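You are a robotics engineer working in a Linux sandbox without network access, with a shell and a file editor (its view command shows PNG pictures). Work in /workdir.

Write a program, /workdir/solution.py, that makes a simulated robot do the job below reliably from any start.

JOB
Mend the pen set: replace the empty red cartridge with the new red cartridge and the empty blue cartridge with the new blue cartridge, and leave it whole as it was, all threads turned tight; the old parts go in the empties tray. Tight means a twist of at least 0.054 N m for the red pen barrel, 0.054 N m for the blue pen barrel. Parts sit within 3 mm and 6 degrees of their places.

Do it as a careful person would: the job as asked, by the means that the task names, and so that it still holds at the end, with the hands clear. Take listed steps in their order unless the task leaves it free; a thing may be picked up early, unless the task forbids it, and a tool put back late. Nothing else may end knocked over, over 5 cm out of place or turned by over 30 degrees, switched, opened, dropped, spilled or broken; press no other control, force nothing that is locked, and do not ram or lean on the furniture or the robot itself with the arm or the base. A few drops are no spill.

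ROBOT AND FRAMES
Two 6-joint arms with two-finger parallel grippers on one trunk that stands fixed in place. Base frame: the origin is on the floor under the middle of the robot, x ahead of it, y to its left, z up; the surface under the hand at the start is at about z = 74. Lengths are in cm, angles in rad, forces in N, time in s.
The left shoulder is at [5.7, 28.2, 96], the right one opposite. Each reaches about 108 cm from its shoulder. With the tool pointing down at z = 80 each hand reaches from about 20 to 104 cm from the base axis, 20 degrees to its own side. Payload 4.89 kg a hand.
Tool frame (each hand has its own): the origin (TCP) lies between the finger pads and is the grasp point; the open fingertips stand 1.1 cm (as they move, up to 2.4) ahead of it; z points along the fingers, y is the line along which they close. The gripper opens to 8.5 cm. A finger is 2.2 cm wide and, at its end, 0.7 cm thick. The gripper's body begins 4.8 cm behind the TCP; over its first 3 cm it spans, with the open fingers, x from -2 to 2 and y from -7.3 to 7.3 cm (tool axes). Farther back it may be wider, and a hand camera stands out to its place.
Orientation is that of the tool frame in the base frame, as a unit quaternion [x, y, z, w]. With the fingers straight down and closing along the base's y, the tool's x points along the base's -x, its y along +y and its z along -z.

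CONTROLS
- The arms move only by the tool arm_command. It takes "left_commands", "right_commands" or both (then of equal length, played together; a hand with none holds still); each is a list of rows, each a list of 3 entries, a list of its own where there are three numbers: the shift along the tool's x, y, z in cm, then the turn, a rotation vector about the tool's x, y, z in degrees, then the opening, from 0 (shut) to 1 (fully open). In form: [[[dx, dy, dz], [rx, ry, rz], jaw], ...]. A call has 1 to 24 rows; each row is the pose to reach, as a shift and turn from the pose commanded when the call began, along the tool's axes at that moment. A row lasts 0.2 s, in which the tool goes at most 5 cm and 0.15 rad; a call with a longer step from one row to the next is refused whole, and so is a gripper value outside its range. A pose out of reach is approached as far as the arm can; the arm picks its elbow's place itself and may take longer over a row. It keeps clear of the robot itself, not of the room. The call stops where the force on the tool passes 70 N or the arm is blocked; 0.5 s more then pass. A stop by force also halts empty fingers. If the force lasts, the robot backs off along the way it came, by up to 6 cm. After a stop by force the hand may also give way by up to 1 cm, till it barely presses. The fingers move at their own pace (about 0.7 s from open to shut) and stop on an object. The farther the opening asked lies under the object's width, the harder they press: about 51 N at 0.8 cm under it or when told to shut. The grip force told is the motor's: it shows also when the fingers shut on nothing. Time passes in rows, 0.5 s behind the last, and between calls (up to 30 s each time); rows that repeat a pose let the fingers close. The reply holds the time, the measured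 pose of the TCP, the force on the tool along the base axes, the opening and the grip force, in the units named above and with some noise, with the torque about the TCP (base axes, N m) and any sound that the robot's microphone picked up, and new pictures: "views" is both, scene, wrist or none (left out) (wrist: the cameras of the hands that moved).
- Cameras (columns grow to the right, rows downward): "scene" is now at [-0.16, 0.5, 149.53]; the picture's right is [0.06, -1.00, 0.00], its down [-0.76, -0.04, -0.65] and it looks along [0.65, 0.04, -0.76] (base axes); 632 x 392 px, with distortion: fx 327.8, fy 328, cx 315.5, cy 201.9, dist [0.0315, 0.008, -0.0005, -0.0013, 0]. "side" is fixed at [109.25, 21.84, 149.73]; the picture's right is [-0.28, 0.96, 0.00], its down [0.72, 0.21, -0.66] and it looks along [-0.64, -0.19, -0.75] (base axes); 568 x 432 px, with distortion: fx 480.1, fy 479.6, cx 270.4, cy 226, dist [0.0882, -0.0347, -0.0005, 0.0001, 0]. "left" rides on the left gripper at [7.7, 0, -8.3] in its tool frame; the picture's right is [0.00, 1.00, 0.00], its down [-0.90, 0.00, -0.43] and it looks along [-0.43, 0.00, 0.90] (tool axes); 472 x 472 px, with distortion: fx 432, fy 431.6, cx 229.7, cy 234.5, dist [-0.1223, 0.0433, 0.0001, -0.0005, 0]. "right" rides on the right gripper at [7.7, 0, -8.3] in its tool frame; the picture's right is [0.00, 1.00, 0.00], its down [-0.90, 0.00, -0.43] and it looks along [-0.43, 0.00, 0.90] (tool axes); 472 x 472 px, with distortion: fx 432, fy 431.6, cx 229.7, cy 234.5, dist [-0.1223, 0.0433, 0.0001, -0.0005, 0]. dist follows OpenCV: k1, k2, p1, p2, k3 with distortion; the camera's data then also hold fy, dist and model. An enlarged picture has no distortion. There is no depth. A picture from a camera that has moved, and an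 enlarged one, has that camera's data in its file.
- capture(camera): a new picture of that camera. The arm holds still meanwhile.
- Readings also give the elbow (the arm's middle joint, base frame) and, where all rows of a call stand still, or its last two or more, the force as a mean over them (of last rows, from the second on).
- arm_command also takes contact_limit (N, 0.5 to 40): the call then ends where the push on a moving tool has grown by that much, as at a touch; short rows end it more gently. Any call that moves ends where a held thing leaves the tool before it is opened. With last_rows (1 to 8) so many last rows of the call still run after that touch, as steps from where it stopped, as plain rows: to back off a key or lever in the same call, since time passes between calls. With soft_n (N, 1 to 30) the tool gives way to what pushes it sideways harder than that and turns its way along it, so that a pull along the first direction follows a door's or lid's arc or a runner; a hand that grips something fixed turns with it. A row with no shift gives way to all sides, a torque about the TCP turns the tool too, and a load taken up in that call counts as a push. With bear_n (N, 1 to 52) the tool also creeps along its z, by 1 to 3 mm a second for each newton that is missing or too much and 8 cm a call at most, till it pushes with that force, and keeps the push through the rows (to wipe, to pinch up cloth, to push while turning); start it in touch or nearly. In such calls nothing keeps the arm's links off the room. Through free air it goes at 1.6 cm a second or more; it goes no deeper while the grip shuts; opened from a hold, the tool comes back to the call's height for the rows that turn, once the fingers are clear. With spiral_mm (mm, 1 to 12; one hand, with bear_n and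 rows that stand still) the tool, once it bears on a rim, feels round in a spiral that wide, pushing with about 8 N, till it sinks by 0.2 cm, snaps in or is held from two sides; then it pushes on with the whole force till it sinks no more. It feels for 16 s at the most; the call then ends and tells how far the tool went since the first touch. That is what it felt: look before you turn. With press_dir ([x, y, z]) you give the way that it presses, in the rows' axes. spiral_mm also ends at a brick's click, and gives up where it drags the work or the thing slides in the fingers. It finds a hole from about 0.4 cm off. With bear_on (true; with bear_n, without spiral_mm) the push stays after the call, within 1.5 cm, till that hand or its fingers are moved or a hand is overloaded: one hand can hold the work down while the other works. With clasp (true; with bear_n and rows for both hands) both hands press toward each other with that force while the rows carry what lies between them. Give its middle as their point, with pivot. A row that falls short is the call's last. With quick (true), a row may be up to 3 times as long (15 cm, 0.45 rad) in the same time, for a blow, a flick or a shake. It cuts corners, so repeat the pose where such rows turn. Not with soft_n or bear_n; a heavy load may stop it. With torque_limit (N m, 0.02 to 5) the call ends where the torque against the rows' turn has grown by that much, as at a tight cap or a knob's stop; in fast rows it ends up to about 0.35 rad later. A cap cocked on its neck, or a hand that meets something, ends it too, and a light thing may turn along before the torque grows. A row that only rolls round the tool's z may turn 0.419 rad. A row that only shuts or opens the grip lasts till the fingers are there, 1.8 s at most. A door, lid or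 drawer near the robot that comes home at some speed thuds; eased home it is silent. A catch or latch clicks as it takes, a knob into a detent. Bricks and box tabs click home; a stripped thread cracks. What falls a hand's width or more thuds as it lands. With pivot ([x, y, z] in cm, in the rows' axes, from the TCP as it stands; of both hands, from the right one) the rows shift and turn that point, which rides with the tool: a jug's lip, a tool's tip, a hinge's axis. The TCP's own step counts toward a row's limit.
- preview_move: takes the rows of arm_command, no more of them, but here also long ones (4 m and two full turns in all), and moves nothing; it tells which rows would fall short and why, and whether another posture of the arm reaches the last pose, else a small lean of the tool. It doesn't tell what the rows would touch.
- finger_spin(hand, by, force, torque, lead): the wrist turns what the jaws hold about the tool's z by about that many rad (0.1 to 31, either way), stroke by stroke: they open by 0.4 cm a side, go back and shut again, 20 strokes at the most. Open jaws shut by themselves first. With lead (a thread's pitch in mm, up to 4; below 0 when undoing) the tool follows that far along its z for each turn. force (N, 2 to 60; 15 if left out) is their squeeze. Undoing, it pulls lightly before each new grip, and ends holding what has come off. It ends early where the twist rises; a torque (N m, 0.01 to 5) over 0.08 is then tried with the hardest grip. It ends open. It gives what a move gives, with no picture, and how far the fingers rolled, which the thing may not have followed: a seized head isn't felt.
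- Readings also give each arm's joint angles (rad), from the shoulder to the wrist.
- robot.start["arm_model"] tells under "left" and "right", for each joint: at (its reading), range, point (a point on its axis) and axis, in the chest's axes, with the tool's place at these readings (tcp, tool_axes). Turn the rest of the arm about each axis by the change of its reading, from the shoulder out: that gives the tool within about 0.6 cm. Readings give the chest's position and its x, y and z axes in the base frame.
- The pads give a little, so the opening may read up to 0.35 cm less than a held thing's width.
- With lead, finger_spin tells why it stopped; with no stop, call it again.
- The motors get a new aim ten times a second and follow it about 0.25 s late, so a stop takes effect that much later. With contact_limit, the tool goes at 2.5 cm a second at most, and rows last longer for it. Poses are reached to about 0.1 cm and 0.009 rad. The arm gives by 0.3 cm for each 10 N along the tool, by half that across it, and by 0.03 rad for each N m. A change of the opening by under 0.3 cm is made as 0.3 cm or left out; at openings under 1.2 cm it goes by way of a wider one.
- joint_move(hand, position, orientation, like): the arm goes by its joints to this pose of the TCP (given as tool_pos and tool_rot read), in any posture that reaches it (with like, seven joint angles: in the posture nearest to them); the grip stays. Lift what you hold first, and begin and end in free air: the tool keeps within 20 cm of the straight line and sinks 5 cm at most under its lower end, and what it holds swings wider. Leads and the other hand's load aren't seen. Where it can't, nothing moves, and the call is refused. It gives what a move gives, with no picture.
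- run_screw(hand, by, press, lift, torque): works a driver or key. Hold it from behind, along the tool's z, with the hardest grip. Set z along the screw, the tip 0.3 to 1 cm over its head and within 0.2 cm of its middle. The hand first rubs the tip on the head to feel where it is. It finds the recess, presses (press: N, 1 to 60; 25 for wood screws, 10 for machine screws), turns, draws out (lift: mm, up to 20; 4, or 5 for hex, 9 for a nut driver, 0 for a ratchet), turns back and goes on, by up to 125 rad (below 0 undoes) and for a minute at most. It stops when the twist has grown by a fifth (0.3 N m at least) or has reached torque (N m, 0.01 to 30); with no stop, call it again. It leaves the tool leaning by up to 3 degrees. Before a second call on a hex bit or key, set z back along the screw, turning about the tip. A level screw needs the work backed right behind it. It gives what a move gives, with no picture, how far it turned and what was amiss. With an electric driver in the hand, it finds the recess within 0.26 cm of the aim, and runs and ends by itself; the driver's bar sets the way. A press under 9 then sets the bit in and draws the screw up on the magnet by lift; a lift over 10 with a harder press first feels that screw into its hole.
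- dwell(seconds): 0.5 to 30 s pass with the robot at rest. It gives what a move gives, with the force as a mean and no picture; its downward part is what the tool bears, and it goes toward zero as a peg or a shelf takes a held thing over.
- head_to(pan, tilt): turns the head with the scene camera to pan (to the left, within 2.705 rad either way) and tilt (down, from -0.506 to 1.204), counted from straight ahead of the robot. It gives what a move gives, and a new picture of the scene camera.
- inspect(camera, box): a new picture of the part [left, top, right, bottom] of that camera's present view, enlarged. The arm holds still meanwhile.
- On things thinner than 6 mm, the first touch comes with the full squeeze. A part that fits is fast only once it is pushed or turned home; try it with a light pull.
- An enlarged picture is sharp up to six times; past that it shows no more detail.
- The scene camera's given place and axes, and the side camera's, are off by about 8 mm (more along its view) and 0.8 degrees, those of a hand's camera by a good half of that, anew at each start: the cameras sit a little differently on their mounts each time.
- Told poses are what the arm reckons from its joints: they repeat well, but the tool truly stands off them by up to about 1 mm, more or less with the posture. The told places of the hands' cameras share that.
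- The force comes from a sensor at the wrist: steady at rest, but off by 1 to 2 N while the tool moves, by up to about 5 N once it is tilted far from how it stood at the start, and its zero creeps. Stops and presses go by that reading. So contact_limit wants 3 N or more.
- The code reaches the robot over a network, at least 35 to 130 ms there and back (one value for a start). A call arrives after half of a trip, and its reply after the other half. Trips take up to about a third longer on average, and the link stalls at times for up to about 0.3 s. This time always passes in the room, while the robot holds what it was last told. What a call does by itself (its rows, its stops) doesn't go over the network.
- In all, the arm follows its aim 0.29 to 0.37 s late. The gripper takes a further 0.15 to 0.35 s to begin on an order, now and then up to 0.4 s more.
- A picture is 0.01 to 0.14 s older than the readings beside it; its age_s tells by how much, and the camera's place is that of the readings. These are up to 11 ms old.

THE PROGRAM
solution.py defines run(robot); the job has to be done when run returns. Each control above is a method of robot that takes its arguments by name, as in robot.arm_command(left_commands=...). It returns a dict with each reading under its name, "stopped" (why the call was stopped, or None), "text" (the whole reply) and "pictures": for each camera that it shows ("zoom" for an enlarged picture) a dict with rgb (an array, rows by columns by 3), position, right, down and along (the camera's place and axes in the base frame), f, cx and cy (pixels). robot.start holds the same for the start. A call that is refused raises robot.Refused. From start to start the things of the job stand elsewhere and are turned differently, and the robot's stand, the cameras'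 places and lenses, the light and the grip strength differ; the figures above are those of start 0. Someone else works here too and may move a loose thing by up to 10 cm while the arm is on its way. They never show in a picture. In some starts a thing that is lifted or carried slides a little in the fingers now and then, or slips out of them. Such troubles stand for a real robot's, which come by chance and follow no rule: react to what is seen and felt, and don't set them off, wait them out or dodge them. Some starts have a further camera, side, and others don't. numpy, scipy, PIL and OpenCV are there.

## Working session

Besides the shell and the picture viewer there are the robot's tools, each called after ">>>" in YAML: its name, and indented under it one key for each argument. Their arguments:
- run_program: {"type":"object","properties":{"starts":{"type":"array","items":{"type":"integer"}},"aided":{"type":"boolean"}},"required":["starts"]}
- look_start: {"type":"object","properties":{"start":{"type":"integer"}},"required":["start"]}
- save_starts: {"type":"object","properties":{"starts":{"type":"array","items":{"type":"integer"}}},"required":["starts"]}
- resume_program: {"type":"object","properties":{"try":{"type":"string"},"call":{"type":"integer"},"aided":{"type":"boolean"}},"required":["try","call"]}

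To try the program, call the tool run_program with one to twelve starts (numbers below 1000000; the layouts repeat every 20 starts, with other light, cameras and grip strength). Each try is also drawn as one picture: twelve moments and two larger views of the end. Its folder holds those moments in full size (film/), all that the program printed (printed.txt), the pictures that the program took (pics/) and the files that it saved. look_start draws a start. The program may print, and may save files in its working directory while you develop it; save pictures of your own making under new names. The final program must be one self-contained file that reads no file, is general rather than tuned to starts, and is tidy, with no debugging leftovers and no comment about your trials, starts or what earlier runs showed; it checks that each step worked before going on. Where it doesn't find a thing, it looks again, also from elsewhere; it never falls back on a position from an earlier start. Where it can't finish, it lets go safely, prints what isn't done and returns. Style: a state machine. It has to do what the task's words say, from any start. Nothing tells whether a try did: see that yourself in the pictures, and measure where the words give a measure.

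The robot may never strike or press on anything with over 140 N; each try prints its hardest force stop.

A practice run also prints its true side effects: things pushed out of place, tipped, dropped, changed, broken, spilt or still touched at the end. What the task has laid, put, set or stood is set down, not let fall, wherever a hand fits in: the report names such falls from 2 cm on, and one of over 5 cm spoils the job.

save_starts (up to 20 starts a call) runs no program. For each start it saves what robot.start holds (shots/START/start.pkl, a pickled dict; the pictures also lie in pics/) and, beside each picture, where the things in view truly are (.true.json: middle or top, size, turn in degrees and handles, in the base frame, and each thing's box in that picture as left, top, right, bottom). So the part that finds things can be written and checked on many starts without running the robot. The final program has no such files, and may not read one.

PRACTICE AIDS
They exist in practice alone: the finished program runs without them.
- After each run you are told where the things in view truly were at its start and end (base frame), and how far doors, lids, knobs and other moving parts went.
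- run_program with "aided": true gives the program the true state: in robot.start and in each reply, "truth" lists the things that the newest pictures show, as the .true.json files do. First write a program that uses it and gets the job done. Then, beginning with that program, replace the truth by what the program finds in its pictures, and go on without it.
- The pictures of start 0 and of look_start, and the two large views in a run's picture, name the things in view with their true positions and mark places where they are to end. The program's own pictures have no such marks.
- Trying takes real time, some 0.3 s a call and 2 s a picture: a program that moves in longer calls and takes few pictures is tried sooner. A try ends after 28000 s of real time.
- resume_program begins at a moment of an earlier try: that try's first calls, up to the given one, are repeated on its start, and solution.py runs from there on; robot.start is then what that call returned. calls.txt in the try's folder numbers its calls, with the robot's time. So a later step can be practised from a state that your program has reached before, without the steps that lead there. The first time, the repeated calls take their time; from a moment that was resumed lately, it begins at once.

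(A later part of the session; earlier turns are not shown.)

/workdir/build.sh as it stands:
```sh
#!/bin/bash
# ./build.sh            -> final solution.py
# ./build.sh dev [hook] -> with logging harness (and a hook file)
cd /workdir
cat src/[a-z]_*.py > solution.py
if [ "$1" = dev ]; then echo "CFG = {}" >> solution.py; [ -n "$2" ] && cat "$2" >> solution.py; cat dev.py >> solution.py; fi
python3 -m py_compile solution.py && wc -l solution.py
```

```bash
cd /workdir && sed -n 343,396p solution.py && echo ...... && sed -n 700,1180p solution.py
```

```text
    block.put(trial.centre, trial.yaw)
    return True


# ---------------------------------------------------------------- the pens' flanges

def flange_edges(view, centre, window):
    """Rays, in the camera's axes, to where a flange's gold meets the marble."""
    step, margin = 0.02, 10
    count = round(window / step) + margin
    radii = FLANGE_RADIUS + step * np.arange(-count, count + 1)
    spokes = heading(np.linspace(0, 2 * np.pi, 90, endpoint=False)).T
    rgb = view.sample(at_height(centre + radii[:, None] * spokes[:, None], FLANGE_TOP))
    index, fine = strongest_edges(rgb @ [-0.5, -0.5, 1], margin)
    inner, outer = beside(rgb, index, np.arange(-8, -4)), beside(rgb, index, np.arange(5, 10))
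    found = (np.isfinite(rgb).all((1, 2)) & (gold(inner) > gold(outer) + 0.12)
             & (inner[:, 1] > 0.55 * inner[:, 0]) & (np.abs(gold(outer)) < 0.33)
             & (outer[:, 0] < 1.25 * outer[:, 1]) & (outer.mean(1) > 50))
    edges = centre + (radii[0] + step * fine)[:, None] * spokes
    return view.rays(at_height(edges[found], FLANGE_TOP))


def flange_misses(view, rays, centre):
    """By how much each ray passes outside a flange that stands at centre."""
    directions = rays @ view.axes.T
    slopes, start = directions[:, :2] / directions[:, 2:], view.position[:2] - centre
    nearest = -(slopes @ start) / np.maximum((slopes ** 2).sum(1), 1e-9)
    top = FLANGE_TOP - view.position[2]
    drop = np.clip(nearest, top - FLANGE_THICKNESS, top)
    return np.linalg.norm(start + slopes * drop[:, None], axis=1) - FLANGE_RADIUS


def fit_flange(view, centre):
    """The middle of the flange near centre and the rays to its edge, or None."""
    for window in (0.35, 0.25, 0.15):
        rays = flange_edges(view, centre, window)
        if len(rays) < 25:
            return None
        fit = least_squares(lambda xy: flange_misses(view, rays, xy), centre,
                            loss="cauchy", f_scale=window / 6)
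        centre = fit.x
    return (centre, rays) if np.sum(np.abs(fit.fun) < 0.05) >= 25 else None


def fit_stand(view, stand, socket):
    """Refine the stand's place by its outline, then the pen at socket by its flange."""
    outlined = fit_outline(view, stand)
    near, far = fit_flange(view, stand.point(socket)), fit_flange(view, stand.point(-socket))
    if near and far and abs(np.linalg.norm(near[0] - far[0]) - 2 * PEN_OFFSET) < 0.2:
        stand.put(stand.centre, bearing(near[0] - far[0]))
    elif not (outlined and near and np.linalg.norm(near[0] - stand.point(socket)) < 0.35):
        return outlined
    stand.put(near[0] - socket @ stand.axes, stand.yaw)
    return True
......

    def move(self, goal, stride=4.0):
        """Go straight to a pose through free air."""
        for attempt in range(3):
            if self.aim.gap(self.pose) > 0.25:
                self.aim = self.pose
            if self.aim.gap(goal) < 0.01:
                return
            if attempt == 2 or not self.follow(goal, stride):
                self.doubt_grip()
                raise Setback(f"the {self.name} hand did not get where it should")

    def feel(self, goal, stride=0.2):
        """Creep to a pose; True if the hand met something first."""
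        return not self.follow(goal, stride, contact_limit=TOUCH)

    def roll(self, angle, lead=0.0, swing=0.4, **options):
        """Turn clockwise about the fingers, advancing by lead per rad; False if stopped."""
        steps = int(abs(angle) / swing) + 1
        for first in range(0, steps, MOST_ROWS):
            turns = angle / steps * np.arange(1, min(MOST_ROWS, steps - first) + 1)
            if self.send([((0, 0, lead * t), (0, 0, t)) for t in turns], **options)["stopped"]:
                return False
        return True

    def wiggle(self, rise):
        """Draw back a little and twist to and fro; gives the steady upward force after that."""
        turns = WIGGLE * np.array([0, 0.5, 1, 1, 0.5, 0, -0.5, -1, -1, -0.5, 0, 0, 0, 0])
        self.send([((0.0, 0.0, -rise), (0.0, 0.0, turn)) for turn in turns])
        return self.reading("mean force")[2]

    def open(self, opening):
        """Set the fingers' opening, letting go of what they hold."""
        self.load = None
        if opening != self.opening:
            self.opening = opening
            self.stay(2)

    def grip(self, span, gently=False):
        """Shut the fingers; True if they stop on something about that wide."""
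        self.open(span - 0.35 if gently else 0.0)
        self.span = float(self.reading("grip_width"))
        return self.reading("finger_force") > 8.0 and abs(self.span - span) < 0.3

    def hold(self, part, ends=None):
        """Note that the gripped part is carried from now on: upright, or with its ends there."""
        self.load, self.sag = part, SAG
        if ends is None:
            self.ends = np.outer([part.hang, part.hang - part.length], [0.0, 0.0, 1.0])
        else:
            self.ends = self.pose.rotation.inv().apply(ends - self.pose.position)
        part.put(Place.HELD)

    def look(self):
        picture = self.robot.capture(camera=self.name)["pictures"][self.name]
        return View(picture) if self.mount is None else View(picture, self.mount)

    def enlarge(self, view, point, reach):
        """An enlarged picture of what lies within reach of a point in the present view."""
        half, size = reach * view.focal / view.rays(point)[2], np.array(view.image.shape[1::-1])
        middle = np.clip(view.project(point), half, size - half)
        box = np.r_[middle - half, middle + half].astype(int).tolist()
        return View(self.robot.inspect(camera=self.name, box=box)["pictures"]["zoom"], self.mount)


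# ---------------------------------------------------------------- what stands where

class Stance(NamedTuple):
    arm: Arm
    opening: float
    pose: Pose


def upright_ends(xy, foot, top):
    return np.array([np.r_[xy, foot], np.r_[xy, top]])


def upright_choices(arm, xy, z, opening):
    return [[Stance(arm, opening, Pose(xy, z, yaw))] for yaw in YAWS]


class Bench:
    """The things of the job, and the room that they leave for a hand."""

    def __init__(self):
        self.mat = Block("mat", 64.0, 28.0, MAT_TOP, on_mat=False)
        self.stand = Block("pen stand", 18.0, 10.0, STAND_TOP)
        self.holder = Block("cartridge holder", 12.0, 8.0, HOLDER_TOP, wooden=True)
        self.tray = Block("empties tray", 10.0, 7.5, TRAY_RIM)
        self.rest = Block("barrel rest", 11.0, 5.0, REST_TOP, wooden=True)
        self.blocks = (self.stand, self.holder, self.tray, self.rest)
        self.pens = [Pen(colour, side, self.stand, self.holder)
                     for colour, side in (("red", 1), ("blue", -1))]
        self.parts = [part for pen in self.pens for part in (pen.barrel, pen.empty, pen.new)]
        self.holes = set(HOLES)     # those that may have a cartridge in them
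        self.leaflet_foot = LEAFLET_FOOT

    def others(self, block):
        return [other for other in self.blocks if other is not block and other.centre is not None]

    def posts(self):
        """(place, radius, top) of all that sticks up from the blocks and the mat."""
        for pen in self.pens:
            yield self.stand.point(pen.socket), FLANGE_RADIUS, FLANGE_TOP
            yield self.stand.point(pen.socket), 0.9, NECK_TOP
        for spot in PEGS:
            yield self.rest.point(spot), 0.5, PEG_TOP
        for spot in self.holes:
            yield self.holder.point(spot), CARTRIDGE_RADIUS, HOLE_FLOOR + CARTRIDGE_LENGTH
        for part in self.parts:
            if part.spot is not None:
                yield part.xy, part.radius, part.foot + part.length

    def alike(self, part):
        """(ends, radius) of what else has a part's colour."""
        pen = part.pen
        upright = [(self.stand.point(pen.socket), 0.8, BARREL_SEAT - 0.9, NECK_TOP - 0.4)] + [
            (other.xy, other.radius, other.foot, other.foot + other.length)
            for other in (pen.barrel, pen.new) if other.spot is not None]
        if pen.new.place is Place.STORED:
            upright += [(self.holder.point(spot), pen.new.radius, HOLE_FLOOR,
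                         HOLE_FLOOR + pen.new.length) for spot in self.holes]
        return [(upright_ends(xy, foot, top), radius) for xy, radius, foot, top in upright]

    def ground(self, xy, margin=0.0, leaflet=True):
        """The height of the table and the blocks at these places, all grown by the margin."""
        along, across = np.moveaxis(self.mat.spot(xy), -1, 0)
        slope = leaflet * LEAFLET_SLOPE * (margin - across - self.leaflet_foot)
        rise = np.where(np.abs(along) > TABLE_END, np.inf, slope)
        height = np.clip(TABLE + rise, TABLE, LEAFLET_TOP)
        for block in (self.mat, *self.blocks):
            top = block.top
            if block is self.tray:
                top = np.where(block.covers(xy, -TRAY_WALL - margin), TRAY_FLOOR, top)
            height = np.where(block.covers(xy, margin), np.maximum(height, top), height)
        return height

    def headroom(self, shape, pose, margin, spare=None):
        """How far a hand could sink; posts at the spared places do not count."""
        points = pose.position + pose.rotation.apply(shape)
        xy = points[:, :2]
        height = self.ground(xy, margin)
        for place, radius, top in self.posts():
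            if spare is None or np.linalg.norm(place - spare, axis=-1).min() > 0.6:
                near = ((xy - place) ** 2).sum(1) < (radius + margin) ** 2
                height[near] = np.maximum(height[near], top)
        return np.min(points[:, 2] - height - np.where(shape[:, 2] < -1.5, margin, 0.0))

    def raised(self, shape, pose, margin):
        """The pose, raised as far as it takes for a hand to be clear."""
        return pose.at(pose.z + max(0.0, 1.0 - self.headroom(shape, pose, margin)))

    def widened(self, part, ends):
        """The bench with the leaflet set back as far as a part that lies before it shows."""
        depths = -self.mat.spot(ends[:, :2])[:, 1] - (ends[:, 2] - TABLE) / LEAFLET_SLOPE
        bench = copy(self)
        bench.leaflet_foot = max(LEAFLET_FOOT, depths.max() + part.radius + 1.2)
        return bench

    def roomiest(self, choices, spare=None):
        """The first choice, a list of stances, that is within reach and has about as much
        room as any; None if none has room."""
        for limit in (EASY_STRETCH, MOST_STRETCH):
            reached = [choice for choice in choices
                       if all(arm.reaches(pose, limit) for arm, _, pose in choice)]
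            for margin, choice in product((1.0, 0.6, 0.3, 0.1), reached):
                if all(self.headroom(hand_shape(opening), pose, margin, spare) >= 0
                       for _, opening, pose in choice):
                    return choice
        return None

    def choose(self, choices, spare=None):
        choice = self.roomiest(choices, spare)
        if choice is None:
            raise Setback("there is no room for the hand")
        return choice

    def crossing_height(self, shape, start, goal):
        """The height to which both ends of a straight way must be raised for it to be clear."""
        path = [start] + start.path_to(goal, 1.5, 0.2)
        needed = [pose.z + 0.8 - self.headroom(shape, pose, 1.0) for pose in path]
        height = min(start.z, goal.z)
        while np.any(np.linspace(max(start.z, height), max(goal.z, height), len(path)) < needed):
            height += 0.25
        return height

    def free_spots(self, near):
        """Places on the mat with room round them, the nearest first."""
        grid = self.mat.point(list(product(np.arange(-26, 27, 2.0), np.arange(-7, 10, 2.0))))
        room = np.zeros(len(grid))
        for margin in np.arange(1.0, 8.0):
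            room += self.ground(grid, margin) <= MAT_TOP
        for place, _, _ in self.posts():
            room = np.minimum(room, np.linalg.norm(grid - place, axis=1) - 1)
        return grid[np.argsort(np.linalg.norm(grid - near, axis=1) - 10 * room)]


# ---------------------------------------------------------------- a part that got away

def ink_map(view, bench, part):
    """Where a picture has a part's colour, outside the known things; an empty's band is faint."""
    full = 0.2 if part is part.pen.empty else 0.4
    shown = ramp(ink(view.image, part.pen.colour), 0.04, full).astype(np.float32)
    for ends, radius in bench.alike(part):
        width = 2 * (radius + 0.25) * view.focal[0] / max(view.rays(ends)[:, 2].min(), 1.0)
        pixels = np.clip(view.project(ends), -1e4, 1e4).astype(int).tolist()
        cv2.line(shown, *pixels, 0.0, int(width) + 1)
    return shown


def resemblance(view, inks, part, middles, axes, slack):
    """How well a picture shows the part with each of these middles and axes: by the contrast
    within slack across its outline, and by having the ink's colour only where it should."""
    sight = unit(middles - view.position)
    across = unit(np.cross(axes, sight))
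    front = np.cross(axes, across)
    receding = np.sum(axes * sight, 1, keepdims=True)
    frame = np.stack([axes, across, front, front * np.sign(receding), np.cross(sight, across)], 1)

    def spots(rows):
        return middles[:, None] + (np.array(rows) - (part.length / 2, 0, 0, 0, 0)) @ frame

    def inkiness(points):
        return np.nan_to_num(view.sample(points, inks)).mean(1)

    def radius(station):
        return np.interp(station, *part.profile)

    outline = [((s, side * radius(s), 0, 0, 0), (0, side, 0, 0, 0))
               for s, side in product(part.length * np.linspace(0.04, 0.96, 10), (1, -1))]
    outline += [((s, radius(s) * np.sin(a), 0, way * radius(s) * np.cos(a), 0),
                 (0, 0.5 * np.sin(a), 0, 0, way))
                for (s, way), a in product(((0.0, -1), (part.length, 1)), (-0.6, 0.0, 0.6))]
    edge, normal = np.swapaxes(outline, 0, 1)
    inner, outer = spots(edge - slack * normal), spots(edge + slack * normal)
    within, without = view.sample(inner), view.sample(outer)
    contrast = np.linalg.norm(within - without, axis=-1) / (0.15 * (within + without).mean(-1) + 15)
    side = spots([(s, radius(s) * np.sin(a), radius(s) * np.cos(a), 0, 0)
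                  for s, a in product(np.linspace(*part.coloured, 5), (-0.5, 0.5))])
    fit = np.nan_to_num(np.tanh(contrast)).mean(1) + inkiness(side) - inkiness(outer)
    if part is part.pen.empty:
        body = np.abs(edge[:, 0] - np.mean(part.coloured)) > 0.7
        return fit - 2 * inkiness(inner[:, body]) - tinted(within[:, body]).mean(1)
    cap = spots([(part.length, *(0.5 * radius(part.length) * heading(a)), 0, 0) for a in range(6)])
    return fit + np.clip(-receding[:, 0], 0, 1) * (inkiness(cap) - inkiness(side)) / 2


def first_guesses(views, maps, bench, part, around, reach, rng):
    """Middles and axes: at random through where the views agree on the ink's colour, and
    upright on all the ground nearby and on the part's pen."""
    heights = np.arange(TABLE, NECK_TOP + part.length, 0.3)
    columns = square_grid(around, reach, reach / 60).reshape(-1, 1, 2)
    cells = at_height(np.repeat(columns, len(heights), 1), heights)
    agreed = sum(np.sqrt(np.nan_to_num(view.sample(cells, cv2.blur(inks, (3, 3)))).clip(0))
                 for view, inks in zip(views, maps)).ravel()
    best = np.argsort(-agreed)[:1500]
    odds = np.exp(3 * agreed[best])
    seeds = cells.reshape(-1, 3)[rng.choice(best, 8000, p=odds / odds.sum())]
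    axes = unit(rng.normal(size=seeds.shape) * (1.0, 1.0, 0.6))
    middles = seeds + (part.length / 2 - rng.uniform(*part.coloured, (len(seeds), 1))) * axes
    xy = square_grid(around, min(reach / 2, 10.0), 0.5 * part.radius).reshape(-1, 2)
    feet = np.vstack([at_height(xy, bench.ground(xy)),
                      np.r_[bench.stand.point(part.pen.socket), part.perch]])
    up = np.tile([0.0, 0.0, 1.0], (len(feet), 1))
    return np.vstack([middles, feet + part.length / 2 * up]), np.vstack([axes, up])


def at_rest(bench, part, middles, axes):
    """Whether a part so placed would rest on something, and not stand in it."""
    spine = middles[:, None] + part.length * np.linspace(-0.5, 0.5, 5)[:, None] * axes[:, None]
    xy, z = spine[..., :2], spine[..., 2]
    off_pen = np.min([np.linalg.norm(xy - bench.stand.point(pen.socket), axis=-1)
                      for pen in bench.pens], 0)
    touching = ((z < bench.ground(xy, 0.8, leaflet=False) + part.radius + 0.4).any(1)
                | (off_pen < 0.6).all(1))
    sunk = ((z < bench.ground(xy, -0.8, leaflet=False) - 0.3) & ~bench.holder.covers(xy)
            | (z < CARTRIDGE_SEAT - 0.3) & (off_pen < 0.9))
    return touching & ~sunk.any(1)


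def find_part(views, bench, part, around, reach, mistaken=()):
    """The foot and top of a part that lies, leans or stands within reach of a place but at none
    of the mistaken ones, and how well they fit. The best guesses are varied ever more finely."""
    rng = np.random.default_rng(0)
    maps = [ink_map(view, bench, part) for view in views]
    middles, axes = first_guesses(views, maps, bench, part, around, reach, rng)
    for slack in np.geomspace(0.7 * part.radius, 0.06, 12):
        fit = np.mean([resemblance(view, inks, part, middles, axes, slack)
                       for view, inks in zip(views, maps)], 0) * at_rest(bench, part, middles, axes)
        for place in mistaken:
            fit *= np.linalg.norm(middles - place, axis=1) > 1.5
        best = np.argsort(-fit)[:60]
        ends = middles[best[0]] + np.outer([-0.5, 0.5], axes[best[0]]) * part.length
        middles, axes = (np.repeat(values[best], 25, 0) for values in (middles, axes))
        nudges = slack * rng.random((len(axes), 1)) * rng.normal(size=(3, *axes.shape))
        middles = middles + 0.7 * nudges[0] + 1.5 * nudges[2, :, :1] * axes
        axes = unit(axes + 1.5 * nudges[1] / part.length) * rng.choice([1, 1, -1], (len(axes), 1))
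    level = bench.ground(ends.mean(0)[:2], -0.2, leaflet=False) + part.radius
    if abs(ends[:, 2].mean() - level) < 0.3 and np.ptp(ends[:, 2]) < 1.0:
        ends[:, 2] = level
    return ends, fit.max()


def side_grasps(arm, part, ends, shares):
    """Stances across a part, at these shares of its length; if it is to be stood up, those
    that lean toward its top come first."""
    axis = unit(ends[1] - ends[0])
    slope = np.arccos(axis[2])
    ways = [bearing(axis)] if abs(axis[2]) < 0.98 else np.radians(np.arange(0, 360, 30))
    opening = 2 * part.radius + PLAY
    for tip in (0.0 if part is part.pen.empty else min(slope, 0.8), *GRASP_TIPS):
        askew = slope - tip
        depth = FINGER_HALF_WIDTH * abs(np.cos(askew)) + abs(np.sin(askew))
        for share, bite, way, turn in product(shares, (1.5, 0.65, 0.25), ways, (0, np.pi)):
            over = np.r_[-axis[2] * heading(way), np.sin(slope)]
            pad = (ends[0] + share * part.length * axis
                   + np.copysign(max(depth - bite, 0), np.sin(askew)) * over)
            pose = arm.unwound(Pose(pad[:2], pad[2], way + turn, tip * heading(way)))
            yield Stance(arm, opening, pose.backed(fingertip(opening) - 1.0))


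def end_grasps(arm, part, ends):
    """Stances that take a lying part from end to end, as beside a wall."""
    axis, middle, opening = unit(ends[1] - ends[0]), ends.mean(0), part.length + PLAY
    if abs(axis[2]) > 0.25:
        return
    for tip, aside, turn in product(GRASP_TIPS, (0.0, 0.5, -0.5, 0.95, -0.95), (1, -1)):
        pose = arm.unwound(tipped(middle[:2], middle[2], bearing(axis) + turn * np.pi / 2, tip))
        shift = pose.rotation.apply([aside, 0.0, 0.5 * part.radius - fingertip(opening)])
        yield Stance(arm, opening, pose.shifted(shift))


def best_grasp(bench, arm, part, ends):
    """The surest choice that has room round a part that lies or leans, or None."""
    stances = chain(side_grasps(arm, part, ends, (0.55, 0.8, 0.3)), end_grasps(arm, part, ends),
                    side_grasps(arm, part, ends, (0.95, 0.15)))
    return bench.roomiest([[stance] for stance in stances], np.linspace(*ends[:, :2], 9))


def rolls(bench, arm, part, ends):
    """From where to where fingertips on a lying part go, to roll it a step toward more room."""
    axis = unit(ends[1] - ends[0])
    top = ends.mean(0) + (0.0, 0.0, part.radius + FINGERTIP)
    for steps, way in product((1, 2, 3), (1, -1)):
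        step = way * ROLLING_STEP * np.cross((0.0, 0.0, 1.0), axis)
        swept = np.linspace(*ends, 9)[:, None] + np.linspace(step / 4, steps * step, 7)
        free = np.all(bench.ground(swept[..., :2], part.radius / 2) < swept[..., 2])
        if abs(axis[2]) < 0.25 and free and best_grasp(bench, arm, part, ends + steps * step):
            for aside, turn in product((0.0, 0.45, 0.9), (0.0, np.pi)):
                start = arm.unwound(Pose(top[:2], top[2], bearing(step) + turn))
                yield [Stance(arm, 0.0, start.shifted((aside + k) * step)) for k in (0, 2)]


def shoves(tray, arm, xy):
    """From where to where fingertips in the tray go, to push it off a place close beside it."""
    spot, half = tray.spot(xy), np.array([tray.length, tray.width]) / 2
    axis = np.argmax(np.abs(spot) - half)
    way = -np.sign(spot[axis]) * tray.axes[axis]
    for turn in (0.0, np.pi) if tray.covers(xy, 2.5) and not tray.covers(xy) else ():
        start = arm.unwound(Pose(tray.centre, TRAY_RIM + 1.8, bearing(way) + turn))
        yield [Stance(arm, 0.0, start.shifted(k * np.r_[(half[axis] + 0.4) * way, 1.0]))
               for k in (0, 1)]


# ---------------------------------------------------------------- the job

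class Step(Enum):
    SURVEY = auto()
    CALIBRATE = auto()
    UNSCREW = auto()
    PARK = auto()
    PULL = auto()
    DISCARD = auto()
    TAKE = auto()
    INSERT = auto()
    PRESS = auto()
    MOUNT = auto()
    TIGHTEN = auto()
    RECOVER = auto()
    SET_DOWN = auto()
    DONE = auto()


class Job:
    """A state machine: the step that is due follows from where each part is."""

    def __init__(self, robot):
        self.robot, self.bench = robot, Bench()
        readings = dict(robot.start)
        self.left, self.right = Arm(robot, "left", readings), Arm(robot, "right", readings)
        self.arms = (self.left, self.right)
        self.surveyed = False
        self.tries = Counter()
        self.handlers = {
            Step.SURVEY: self.survey, Step.CALIBRATE: self.calibrate, Step.UNSCREW: self.unscrew,
            Step.PARK: self.park, Step.PULL: self.pull, Step.DISCARD: self.discard,
            Step.TAKE: self.take, Step.INSERT: self.insert, Step.PRESS: self.press,
            Step.MOUNT: self.mount, Step.TIGHTEN: self.tighten, Step.RECOVER: self.recover,
            Step.SET_DOWN: self.set_down}

    def next_step(self):
        """The step that is due, and what it works on."""
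        if not self.surveyed:
            return Step.SURVEY, self.bench.mat
        for arm in self.arms:
            if arm.mount is None:
                return Step.CALIBRATE, arm
        for part in self.bench.parts:
            given_up = part is part.pen.empty and self.tries[Step.RECOVER, part] == MOST_TRIES
            if part.place is Place.LOOSE and not given_up:
                return Step.RECOVER, part
            if part.place is Place.FETCHED:
                return Step.SET_DOWN, part
        for pen in self.bench.pens:
            if pen.new.place is Place.SEATED:
                plan = {pen.barrel: {Place.STORED: Step.TAKE, Place.HELD: Step.MOUNT,
                                     Place.PERCHED: Step.TIGHTEN}}
            else:
                plan = {pen.barrel: {Place.SEATED: Step.UNSCREW, Place.HELD: Step.PARK},
                        pen.empty: {Place.SEATED: Step.PULL, Place.HELD: Step.DISCARD},
                        pen.new: {Place.STORED: Step.TAKE, Place.HELD: Step.INSERT,
                                  Place.PERCHED: Step.PRESS}}
            for part, steps in plan.items():
                if part.place in steps:
                    return steps[part.place], part
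        return Step.DONE, None

    def run(self):
        step, subject = self.next_step()
        while step is not Step.DONE and self.tries[step, subject] < MOST_TRIES:
            self.tries[step, subject] += 1
            try:
                self.handlers[step](subject)
            except (Setback, self.robot.Refused) as trouble:
                print(f"{step.name} ({subject.name}): {trouble}")
            step, subject = self.next_step()
        self.withdraw()
        self.report()

    def withdraw(self):
        """Set down what is still held and take both hands clear."""
        for arm in self.arms if self.surveyed else ():
            for _ in range(3):
                with suppress(Setback, self.robot.Refused):
                    if arm.load is not None:
                        self.set_down(arm.load)
            with suppress(Setback, self.robot.Refused):
                self.retire(arm)

    def report(self):
        undone = [text for pen in self.bench.pens for text, done in (
            (f"the {pen.empty.name} is not in the tray", pen.empty.place is Place.DISCARDED),
            (f"the {pen.new.name} is not fitted", pen.new.place is Place.SEATED),
            (f"the {pen.barrel.name} is not screwed on", pen.barrel.place is Place.SEATED))
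            if not done]
        print("Not done: " + "; ".join(undone) if undone else "Both pens are mended.")

    # ------------------------------------------------------------ getting about

    @property
    def carrier(self):
        return next(arm for arm in self.arms if arm.load is not None)

    def travel(self, arm, goal):
        """Go up, across and down to a pose."""
        start = arm.aim
        if start.gap(goal.at(start.z)) > 0.4:
            height = self.bench.crossing_height(arm.shape(), start, goal)
            arm.move(start.at(max(start.z, height)))
            arm.move(goal.at(max(goal.z, height)))
        arm.move(goal)

    def retire(self, arm):
        """Wait before the shoulder, out of the other arm's way and the head's view."""
        self.travel(arm, Pose(np.array([41.0, 44.0 * arm.side]), MAT_TOP + 34.0))

    def other(self, arm):
        return self.right if arm is self.left else self.left

    def use(self, arm):
        self.retire(self.other(arm))
```

```bash
cd /workdir && sed -n 1180,1700p solution.py
```

```text
        self.retire(self.other(arm))
        return arm

    def best_arm(self, here, *later):
        """An arm that reaches here and, with the most ease, the later places too."""
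        return min(self.arms, key=lambda arm: (max(arm.stretch(here), EASY_STRETCH),
                                               max(map(arm.stretch, (here, *later)))))

    def destination(self, part):
        """Where a part is to be carried next."""
        if part is part.pen.empty:
            return self.bench.tray.centre
        if part is part.pen.barrel and part.pen.new.place is not Place.SEATED:
            return self.bench.rest.centre
        return self.bench.stand.point(part.pen.socket)

    def upright_pose(self, arm, xy, z, opening):
        """A pose with the fingers straight down, turned so that the hand has room."""
        return self.bench.choose(upright_choices(arm, xy, z, opening), xy)[0].pose

    # ------------------------------------------------------------ looking

    def head_views(self):
        """Pictures from the head: as it stands, then turned to either side."""
        yield View(self.robot.capture(camera="scene")["pictures"]["scene"])
        for pan, tilt in ((0.0, 0.85), (0.4, 0.8), (-0.4, 0.8), (0.0, 0.85)):
            yield View(self.robot.head_to(pan=pan, tilt=tilt)["pictures"]["scene"])

    def hover(self, arm, xy, yaw, rise=0.0, slant=0.0):
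        """Point the hand at a place from well clear above it, and take a picture."""
        self.travel(arm, self.bench.raised(arm.shape(), arm.lookout(xy, yaw, rise, slant), 1.5))
        return arm.look()

    def survey(self, mat):
        """Find the mat and, roughly, the things on it."""
        bench = self.bench
        for view in self.head_views():
            for block in bench.blocks:
                block.centre = None
            if find_mat(view, mat) and find_stand(view, bench.stand, mat) and all(
                    match_block(view, block, mat.centre, mat.length / 2, mat, bench.others(block))
                    for block in bench.blocks[1:]):
                self.surveyed = True
                return
        for arm in self.arms:
            arm.move(arm.pose.shifted((-4.0, 6.0 * arm.side, 6.0)))
        raise Setback("the pen set is not all in view")

    def calibrate(self, arm):
        """Measure how a hand's camera sits, from the pens' flanges seen from all round."""
        bench, stand = self.bench, self.bench.stand
        self.use(arm).open(FULL_OPENING)
        believed, sightings = stand.centre, []
        for rise, yaw in ((8.0, 0.0), (0.0, -2.1), (0.0, 0.0), (0.0, 2.1)):
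            view = self.hover(arm, stand.centre, yaw, rise)
            if not sightings and not match_block(view, stand, stand.centre, 13.0, bench.mat, []):
                self.surveyed = False
                raise Setback("the pen stand is not below the hand")
            fit_outline(view, stand)
            for side in (1, -1):
                flange = fit_flange(view, stand.point((side * PEN_OFFSET, 0.0)))
                if flange is not None:
                    sightings.append((view, side, *flange))
        if min(sum(sighting[1] == side for sighting in sightings) for side in (1, -1)) < 3:
            raise Setback("the pens' flanges were not seen from enough sides")
        mount, error = solve_mount(sightings)
        if error > 0.04:
            raise Setback("the views of the flanges do not agree")
        arm.mount = mount
        view.remount(mount)
        fit_outline(view, stand)
        if np.linalg.norm(stand.centre - believed) < 5.0:
            for block in [bench.mat] + bench.others(stand):
                block.centre = block.centre + stand.centre - believed

    def locate(self, arm, block, spot=np.zeros(2), yaw=0.0):
        """Hover over a spot on a block and measure the block anew; gives the last picture."""
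        bench = self.bench
        for attempt, turn in enumerate((0.0, 0.0, 0.0, 0.8, -0.8)):
            expected = block.point(spot)
            low = attempt == 0 and arm.load is not None and block is bench.rest
            turned = np.clip(yaw + turn, YAWS.min(), YAWS.max())
            view = self.hover(arm, expected, turned, -8.0 * low)
            found = (fit_stand(view, block, spot) if block is bench.stand
                     else fit_outline(view, block))
            if found and np.linalg.norm(block.point(spot) - expected) < 2.0:
                return view
            if not found and attempt != 2:
                view = self.hover(arm, expected, arm.aim.yaw, 15.0)
                match_block(view, block, block.centre, 13.0, bench.mat, bench.others(block))
            elif not found:
                self.retire(arm)
                any(match_block(view, block, bench.mat.centre, bench.mat.length / 2, bench.mat,
                                bench.others(block)) for view in self.head_views())
        raise Setback(f"the {block.name} was not found")

    # ------------------------------------------------------------ handling

    def straddle(self, arm, part, pose):
        """Bring the open fingers down round an upright part, to this pose."""
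        arm.open(part.opening)
        above = pose.at(pose.z - part.hang + part.length + FINGERTIP + 0.6)
        self.travel(arm, above)
        if arm.feel(pose, 0.5):
            arm.move(above)
            raise Setback(f"the fingers met something beside the {part.name}")

    def grip(self, arm, part, span=None, gently=False):
        """Shut the fingers on a part, by its sides unless another span is given."""
        opening = arm.opening
        if not arm.grip(span or 2 * part.radius, gently):
            arm.open(opening)
            part.lose(arm.pose.xy)
            raise Setback(f"the {part.name} is not between the fingers")

    def lift(self, arm, part, xy, foot):
        """Pick up an upright part; where there is room, a grip across centres it first."""
        z = foot + part.hang
        crosswise = [[Stance(arm, part.opening, Pose(xy, z, yaw + share * turn))
                      for share in (1.0, 0.5, 0.0)]
                     for yaw in YAWS for turn in (np.pi / 2, -np.pi / 2)]
        choice = (self.bench.roomiest(crosswise, xy)
                  or self.bench.roomiest(upright_choices(arm, xy, z, part.opening), xy))
        if choice is None:
            self.fetch(arm, part, upright_ends(xy, foot, foot + part.length))
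            return
        poses = [stance.pose for stance in choice]
        self.straddle(arm, part, poses[0])
        if len(poses) > 1:
            self.grip(arm, part)
            arm.open(part.opening)
            arm.roll(poses[0].yaw - poses[-1].yaw)
        self.grip(arm, part)
        arm.hold(part)
        arm.move(poses[-1].at(z + 2.5), stride=1.0)

    def lower_into(self, arm, block, spot, entry, seat, slack, snug=False):
        """Guide the held part's foot past the height entry, down to within slack of seat,
        and let go of it there. A snug fit takes a push."""
        part, hang = arm.load, arm.load.hang
        if arm.stretch(block.point(spot)) > MOST_STRETCH:
            part.put(Place.FETCHED)
            raise Setback(f"the {block.name} is too far for the {arm.name} arm")
        goal = self.upright_pose(arm, block.point(spot), seat + hang, part.opening)
        self.locate(arm, block, spot, goal.yaw)
        goal = self.upright_pose(arm, block.point(spot), seat + hang, part.opening)
        mouth = goal.at(entry + hang + 0.9)
        self.travel(arm, mouth.at(max(arm.aim.z, mouth.z + 1.0)))
        touched = arm.feel(mouth, 0.5) or arm.feel(goal.at(goal.z - 0.6))
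        for attempt in range(3 * touched):
            if attempt:
                arm.stay(4, bear_n=8.0, spiral_mm=3.5)
            if snug:
                arm.stay(8, bear_n=SNUG_PUSH)
            if arm.pose.z < goal.z + slack:
                arm.open(part.opening)
                return
        arm.doubt_grip()
        arm.move(arm.pose.at(mouth.z + arm.sag), stride=1.0)
        raise Setback(f"the {part.name} did not go into its place")

    def let_down(self, choices):
        """Lower the held part by the roomiest choice till it touches, and let go of it."""
        arm, opening, goal = self.bench.choose(choices)[0]
        self.travel(arm, goal.at(goal.z + arm.sag + 2.0))
        arm.feel(goal.at(goal.z - 2.5))
        if arm.pose.z > goal.z + arm.sag + 0.4:
            arm.doubt_grip()
            raise Setback(f"the {arm.load.name} met something on its way down")
        middle = arm.pose.position + arm.pose.rotation.apply(arm.ends.mean(0))
        arm.load.lose(middle[:2])
        arm.open(opening)
        arm.follow(arm.aim.at(LOOKOUT), 1.5)

    # ------------------------------------------------------------ the steps for each pen

    def unscrew(self, barrel):
        """Undo the barrel stroke by stroke, till a light pull lifts it off its thread."""
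        arm = self.use(self.best_arm(barrel.xy, self.bench.rest.centre))
        self.locate(arm, barrel.base, barrel.spot)
        xy = barrel.xy
        self.straddle(arm, barrel, Pose(xy, barrel.foot + barrel.hang))
        for stroke in range(MOST_STROKES):
            arm.roll(arm.twist + WRIST_SWING)
            self.grip(arm, barrel)
            if not arm.roll(-2 * WRIST_SWING, THREAD_LEAD, torque_limit=0.35):
                arm.open(barrel.opening)
                raise Setback("the barrel does not turn")
            arm.open(barrel.opening)
            if stroke < 3:
                continue
            arm.roll(arm.aim.yaw)
            pose = Pose(xy, THREAD_START + barrel.hang)
            arm.move(pose)
            self.grip(arm, barrel)
            free = arm.force()
            arm.follow(pose.at(pose.z + 0.3), 0.1)
            if free - arm.force() < 3.0:
                arm.hold(barrel)
                arm.move(pose.at(pose.z + 3.8), stride=1.0)
                return
            arm.follow(pose)
            arm.open(barrel.opening)
        raise Setback("the barrel does not come off its thread")

    def park(self, barrel):
        """Stand the barrel on the peg farther from the pens; if that is too far, on the mat."""
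        mat, rest, stand = self.bench.mat, self.bench.rest, self.bench.stand
        arm = self.use(self.carrier)
        peg = max(PEGS, key=lambda peg: np.linalg.norm(rest.point(peg) - stand.centre))
        if arm.stretch(rest.point(peg)) > MOST_STRETCH:
            self.set_down(barrel)
            barrel.put(Place.STORED, mat, mat.spot(barrel.last_seen), MAT_TOP)
        else:
            self.lower_into(arm, rest, peg, PEG_TOP, REST_TOP, 1.0)
            barrel.put(Place.STORED, rest, rest.spot(arm.pose.xy), REST_TOP)

    def pull(self, empty):
        """Pull the empty cartridge while the other hand's fingertips hold the stand down."""
        stand = self.bench.stand
        puller = self.right if empty.xy[1] > stand.centre[1] else self.left
        if puller.stretch(empty.xy) > EASY_STRETCH:
            puller = self.best_arm(empty.xy)
        helper = self.use(self.other(puller))
        self.locate(helper, stand, empty.spot)
        outward, choices = np.clip(abs(bearing(empty.xy - stand.centre)), 1.4, 2.0), []
        for way in helper.side * np.array(sorted(np.arange(0.8, 2.4, 0.08),
                                                 key=lambda way: abs(way - outward))):
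            tip = Pose(empty.xy + 2.8 * heading(way), STAND_TOP + 0.8,
                       wrapped(way - np.pi / 2, np.pi), 0.7 * heading(way))
            choices.append([Stance(helper, 0.0, tip.backed(FINGERTIP))] + [
                Stance(puller, empty.opening, Pose(empty.xy, empty.foot + empty.hang, way + turn))
                for turn in (0.0, WIGGLE, -WIGGLE)])
        brace, grasp, *_ = (stance.pose for stance in self.bench.choose(choices, empty.xy))
        helper.open(0.0)
        self.travel(helper, brace.shifted((0.0, 0.0, 0.7)))
        try:
            if not helper.feel(brace.at(brace.z - 1.2)) or helper.pose.z > brace.z + 0.2:
                raise Setback("the fingertips did not land on the stand")
            helper.stay(6, bear_n=HOLD_DOWN, bear_on=True,
                        press_dir=brace.rotation.inv().apply([0.0, 0.0, -1.0]).tolist())
            self.locate(puller, stand, empty.spot, grasp.yaw)
            grasp = replace(grasp, xy=empty.xy)
            self.draw(puller, empty, grasp)
            self.check_nib(puller, empty, grasp)
        finally:
            helper.follow(helper.aim.shifted((0.0, 0.0, HOLD_DOWN * GIVE + 0.8)), 0.4)
            helper.move(helper.pose.backed(7.0), stride=2.0)
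            self.retire(helper)

    def draw(self, arm, empty, pose):
        """Twist the cartridge out under a light pull, which leaves the nib section seated."""
        self.straddle(arm, empty, pose)
        self.grip(arm, empty)
        free, pull = arm.force(), 0.0
        for wanted in PULLS:
            pull = free - arm.wiggle(GIVE * (wanted - pull))
            if pull < 3.0 and arm.pose.z > pose.z + 1.3:
                arm.hold(empty)
                return
        arm.follow(arm.pose)
        arm.open(empty.opening)
        arm.move(pose.at(pose.z + 6.0))
        raise Setback("the cartridge does not come out")

    def check_nib(self, arm, empty, pose):
        """Lift the drawn cartridge and look for the nib section's collar; if it came along,
        press it back into its socket."""
        pen, lift = empty.pen, 6.0
        arm.move(pose.at(pose.z + lift), stride=2.0)
        view = arm.look()
        stayed, came = (inked(view, pen.colour, pose.xy, 0.85 * COLLAR_RADIUS, SOCKET_TOP + rise,
                              BARREL_SEAT + rise) for rise in (0.0, lift))
        if came > max(stayed, 0.2):
            arm.feel(pose, 0.3)
            arm.stay(12, bear_n=NIB_PUSH)
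            arm.open(empty.opening)
            empty.put(Place.SEATED, self.bench.stand, pen.socket, CARTRIDGE_SEAT)
            arm.move(pose.at(pose.z + lift))
            raise Setback("the nib section came out with the cartridge")

    def discard(self, empty):
        """Set the empty cartridge on the tray's floor, as flat as may be, so that it lies down."""
        arm, tray = self.use(self.carrier), self.bench.tray
        self.locate(arm, tray)
        lane = tray.point((0.0, 0.8 * np.sign(empty.pen.socket[0])))
        choices = []
        for tip in sorted((0.0, 0.3, -0.3, 0.55, -0.55),
                          key=lambda tip: round(abs(arm.load_axis(0.0, tip)[2]), 1)):
            for yaw in wrapped(tray.yaw + np.pi * np.array([0.0, 1.0, 0.5, -0.5])):
                pose = arm.resting(lane, TRAY_FLOOR, yaw, tip)
                choices.append([Stance(arm, arm.span + PLAY, pose)])
        self.let_down(choices)
        view = self.locate(arm, tray, yaw=arm.aim.yaw)
        if not shows_band(view, tray, empty.pen.colour):
            empty.lose(self.search(arm, empty).mean(0)[:2])
        if not tray.covers(empty.last_seen, -TRAY_WALL):
            raise Setback("the cartridge did not come to lie in the tray")
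        empty.put(Place.DISCARDED)

    def take(self, part):
        """Pick a new cartridge, known by its colour, or a parked barrel."""
        if part.base is self.bench.mat:
            part.lose(part.xy)
            return
        arm = self.use(self.best_arm(part.base.centre, self.destination(part)))
        view = self.locate(arm, part.base)
        spots = sorted(self.bench.holes) if part.spot is None else [part.spot]
        shown = [inked(view, part.pen.colour, part.base.point(spot), 0.6 * part.radius,
                       part.foot + part.length / 2, part.foot + part.length) for spot in spots]
        if max(shown) < 0.2:
            part.lose(part.base.centre)
            raise Setback(f"the {part.name} does not show in its place")
        part.spot = spots[np.argmax(shown)]
        if part.base is self.bench.holder:
            self.bench.holes.discard(part.spot)
        self.lift(arm, part, part.xy, part.foot)

    def insert(self, new):
        arm, stand = self.use(self.carrier), self.bench.stand
        self.lower_into(arm, stand, new.pen.socket, NECK_TOP, CARTRIDGE_SEAT, 0.95, snug=True)
        new.put(Place.PERCHED, stand, new.pen.socket, new.perch)

    def press(self, new):
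        """Push the cartridge home with shut fingertips, ever harder, till one push past its snap."""
        arm = self.use(self.best_arm(new.xy))
        self.locate(arm, new.base, new.spot)
        home = self.upright_pose(arm, new.xy, CARTRIDGE_SEAT + new.length + FINGERTIP, 0.0)
        arm.open(0.0)
        self.travel(arm, home.at(home.z + 1.5))
        free = arm.force()
        if not arm.feel(home.at(home.z - 0.7)):
            new.lose(new.xy)
            raise Setback(f"the {new.name} is not in the pen")
        snapped, through, push = False, False, 0.0
        while not through and push < FIRMEST_PUSH and arm.pose.z > home.z - 0.5:
            step = GIVE * min(10.0, FIRMEST_PUSH + 3.0 - push)
            reply = arm.send([((0.0, 0.0, step), np.zeros(3))] * 4)
            through, snapped = snapped, snapped or "snap" in str(reply.get("heard"))
            push = arm.reading("mean force")[2] - free
        seated = abs(arm.pose.z - home.z) < (0.4 if snapped else 0.25)
        arm.follow(home.at(home.z + 2.0), 0.5)
        if not seated:
            new.lose(new.xy)
            raise Setback(f"the {new.name} did not go home")
        new.put(Place.SEATED, new.base, new.spot, CARTRIDGE_SEAT)

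    def mount(self, barrel):
        arm, stand, pen = self.use(self.carrier), self.bench.stand, barrel.pen
        self.lower_into(arm, stand, pen.socket, CARTRIDGE_SEAT + pen.new.length, THREAD_START, 0.25)
        barrel.put(Place.PERCHED, stand, pen.socket, barrel.perch)
        pen.turned = 0.0

    def tighten(self, barrel):
        """Screw the barrel on till it is tight, which has to take some turns."""
        arm, pen = self.use(self.best_arm(barrel.xy)), barrel.pen
        self.locate(arm, barrel.base, barrel.spot)
        self.straddle(arm, barrel, Pose(barrel.xy, barrel.foot + barrel.hang))
        tight = any(self.screw_stroke(arm, barrel) for _ in range(MOST_STROKES))
        arm.roll(arm.aim.yaw)
        if not tight or pen.turned < 3 * np.pi:
            self.unscrew(barrel)
            raise Setback("the thread did not take")
        barrel.put(Place.SEATED, barrel.base, barrel.spot, BARREL_SEAT)
        print(f"The {barrel.name} is screwed tight with {pen.tightness:.2f} N m.")

    def screw_stroke(self, arm, barrel):
        """One turn of the wrist; True if the barrel ends tight. Where the twist rises, small
        steps follow, in a grip so gentle that the fingers slide before the thread strips."""
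        arm.roll(arm.twist - WRIST_SWING)
        slack, start, tight = arm.reading("wrist_torque")[2], arm.twist, False
        self.grip(arm, barrel, gently=True)
        while not tight and arm.twist > 0.9 - WRIST_SWING:
            if arm.roll(arm.twist + WRIST_SWING - 0.7, THREAD_LEAD, torque_limit=0.06):
                break
            twists = [0.0]
            while len(twists) <= 8 and twists[-1] < 1.5 * TIGHT:
                arm.roll(0.08)
                twists.append(arm.reading("wrist_torque")[2] - slack)
            tight = twists[-1] >= 1.5 * TIGHT or sorted(twists)[-2] >= TIGHT
            barrel.pen.tightness = max(twists)
        barrel.pen.turned += start - arm.twist
        arm.open(barrel.opening)
        return tight

    # ------------------------------------------------------------ parts that got away

    def recover(self, part):
        """Find a loose part and pick it up, unless it sits on its pen."""
        bench, pen = self.bench, part.pen
        for arm in self.arms:
            if arm.aim.z < LOOKOUT - 1.0:
                arm.follow(arm.aim.at(LOOKOUT), 1.5)
        arm = self.use(self.best_arm(part.last_seen, self.destination(part)))
        if part is pen.empty and self.pick_off_pen(arm, part):
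            return
        ends = self.search(arm, part)
        part.lose(ends.mean(0)[:2])
        arm = self.use(self.best_arm(part.last_seen, self.destination(part)))
        upright = unit(ends[1] - ends[0])[2] > 0.98
        off_pen = np.linalg.norm(ends[0, :2] - bench.stand.point(pen.socket))
        if upright and off_pen < 0.4 and ends[0, 2] < part.perch + 0.95:
            going_on = part is pen.new or pen.new.place is Place.SEATED
            place = Place.PERCHED if going_on else Place.SEATED
            part.put(place, bench.stand, pen.socket, part.perch)
        elif upright:
            self.lift(arm, part, part.last_seen, ends[0, 2])
        else:
            if part is pen.empty and bench.tray.covers(part.last_seen, -TRAY_WALL):
                part.put(Place.DISCARDED)
            self.fetch(arm, part, ends)

    def pick_off_pen(self, arm, empty):
        """Feel for an empty cartridge back in its pen, where it hardly shows, and take it if it
        comes lightly; False if it is not there."""
        stand, socket = self.bench.stand, empty.pen.socket
        if np.linalg.norm(empty.last_seen - stand.point(socket)) > 3.5:
            return False
        self.locate(arm, stand, socket)
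        pose = self.upright_pose(arm, stand.point(socket), empty.perch + empty.hang, empty.opening)
        try:
            self.straddle(arm, empty, pose)
            self.grip(arm, empty)
        except Setback:
            arm.move(pose.at(LOOKOUT))
            return False
        if arm.feel(pose.at(pose.z + 1.7), 0.1):
            arm.follow(pose)
            arm.open(empty.opening)
            empty.put(Place.SEATED, stand, socket, empty.perch)
        else:
            arm.hold(empty)
        return True

    def circle(self, arm, xy, rise=0.0):
        """Measure the blocks near a place, then give pictures of it from all sides."""
        for block in self.bench.blocks:
            if block.covers(xy, 6.0):
                self.locate(arm, block)
        for yaw, slant in ((-2.1, 0.0), (-0.7, 0.0), (0.0, 0.45), (0.7, 0.0), (2.1, 0.0)):
            view = self.hover(arm, xy - (3.0 - 6.0 * slant) * heading(yaw), yaw, rise, slant)
            fit_outline(view, self.bench.mat)
            yield view

    def search(self, arm, part):
        """A loose part's foot and top: sought from ever higher up, confirmed from close by."""
        arm.open(FULL_OPENING)
        mistaken = []
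        for rise in (0.0, 0.0, 10.0, 20.0):
            views = list(self.circle(arm, part.last_seen, rise))
            ends, _ = find_part(views, self.bench, part, part.last_seen, 15.0 + rise, mistaken)
            middle = ends.mean(0)
            views = [arm.enlarge(view, middle, part.length / 2 + 1.2)
                     for view in self.circle(arm, middle[:2])]
            ends, fit = find_part(views, self.bench, part, middle[:2], 5.0)
            if fit > 1.05:
                return ends
            mistaken.append(middle)
        raise Setback(f"the {part.name} was not found")

    def fetch(self, arm, part, ends):
        """Pick up a part that lies or leans, with the fingertips just off the ground."""
        choice = best_grasp(self.bench.widened(part, ends), arm, part, ends)
        if choice is None:
            self.make_room(arm, part, ends)
            return
        _, opening, pose = choice[0]
        span, rise = opening - PLAY, ends[1] - ends[0]
        arm.open(opening)
        above = pose.at(pose.z + abs(rise[2]) + part.radius + 2.0)
        self.travel(arm, self.bench.raised(arm.shape(), above, 0.5))
        if arm.feel(pose.at(pose.z - 0.3), 0.3):
            if arm.pose.z > pose.z + 0.3:
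                arm.follow(arm.aim.at(LOOKOUT), 1.5)
                raise Setback(f"the fingers met something beside the {part.name}")
            arm.move(arm.pose.shifted((0.0, 0.0, 0.1 + fingertip(span) - fingertip(opening))))
        self.grip(arm, part, span)
        arm.hold(part, ends)
        if part is not part.pen.empty:
            part.put(Place.FETCHED)
        steep = abs(rise[2]) > 0.5 * part.length
        out = unit(rise * rise[2]) if steep else np.array([0.0, 0.0, 1.0])
        arm.move(arm.aim.shifted(2.0 * out), stride=1.0)

    def make_room(self, arm, part, ends):
        """With shut fingertips, roll a part that lies hemmed in, or push the tray off it."""
        bench = self.bench.widened(part, ends)
        choice = (bench.roomiest(list(rolls(bench, arm, part, ends)))
                  or bench.choose(list(shoves(bench.tray, arm, part.last_seen))))
        start, goal = (stance.pose for stance in choice)
        arm.open(0.0)
        self.travel(arm, bench.raised(arm.shape(), start.at(start.z + 1.5), 0.5))
        arm.feel(start.at(start.z - 0.3))
        if arm.pose.z < start.z + 0.3:
            arm.follow(arm.aim.at(arm.pose.z - GIVE * TOUCH))
            arm.follow(goal.at(arm.aim.z), 0.2, contact_limit=3 * TOUCH)
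        arm.follow(arm.aim.at(LOOKOUT), 1.5)

    def set_down(self, part):
        """Put the held part on the mat, each time elsewhere, for the arm that needs it to pick
        it anew: upright if the grip allows, or else lying so that the next grip will."""
        arm, fitter = self.use(self.carrier), self.best_arm(self.bench.stand.point(part.pen.socket))
        tips = np.arange(-MOST_TIP, MOST_TIP, 0.01)
        uprightness = np.array([arm.load_axis(0.0, tip)[2] for tip in tips])
        tip = tips[np.argmax(uprightness if uprightness.max() > 0.995
                             else -np.abs(uprightness) - 0.2 * np.abs(tips))]
        spots = [xy for xy in self.bench.free_spots(arm.pose.xy)
                 if max(arm.stretch(xy), fitter.stretch(xy)) < 0.95]
        choices, yaws = [], YAWS[np.round(np.degrees(YAWS)) % 30 == 0]
        for xy, yaw in product(spots[self.tries[Step.SET_DOWN, part]:][:20], yaws):
            taker, way = self.best_arm(xy, self.destination(part)), arm.load_axis(yaw, tip)[:2]
            next_grip = Pose(xy, MAT_TOP + 2.6, wrapped(bearing(way), np.pi), 0.8 * way)
            choices.append([Stance(arm, arm.span + PLAY, arm.resting(xy, MAT_TOP, yaw, tip)),
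                            Stance(taker, part.opening, next_grip)])
        self.let_down(choices)


def run(robot):
    Job(robot).run()
```

```bash
cd /workdir && sed -i 's/"""Push the cartridge home with shut fingertips, ever harder, till one push past its snap."""/"""Push the cartridge home with shut fingertips, ever harder, till just past its snap."""/' src/g_job.py && ./build.sh; diff solution.py final_046.py; python3 -m py_compile solution.py && awk 'length>100' solution.py | wc -l; cp solution.py final_047.py; grep -n "open(\|truth\|pickle\|json" solution.py | grep -v "\.open("
```

```text
1698 solution.py
1504c1504
<         """Push the cartridge home with shut fingertips, ever harder, till just past its snap."""
---
>         """Push the cartridge home with shut fingertips, ever harder, till one push past its snap."""
0
731:    def open(self, opening):
```

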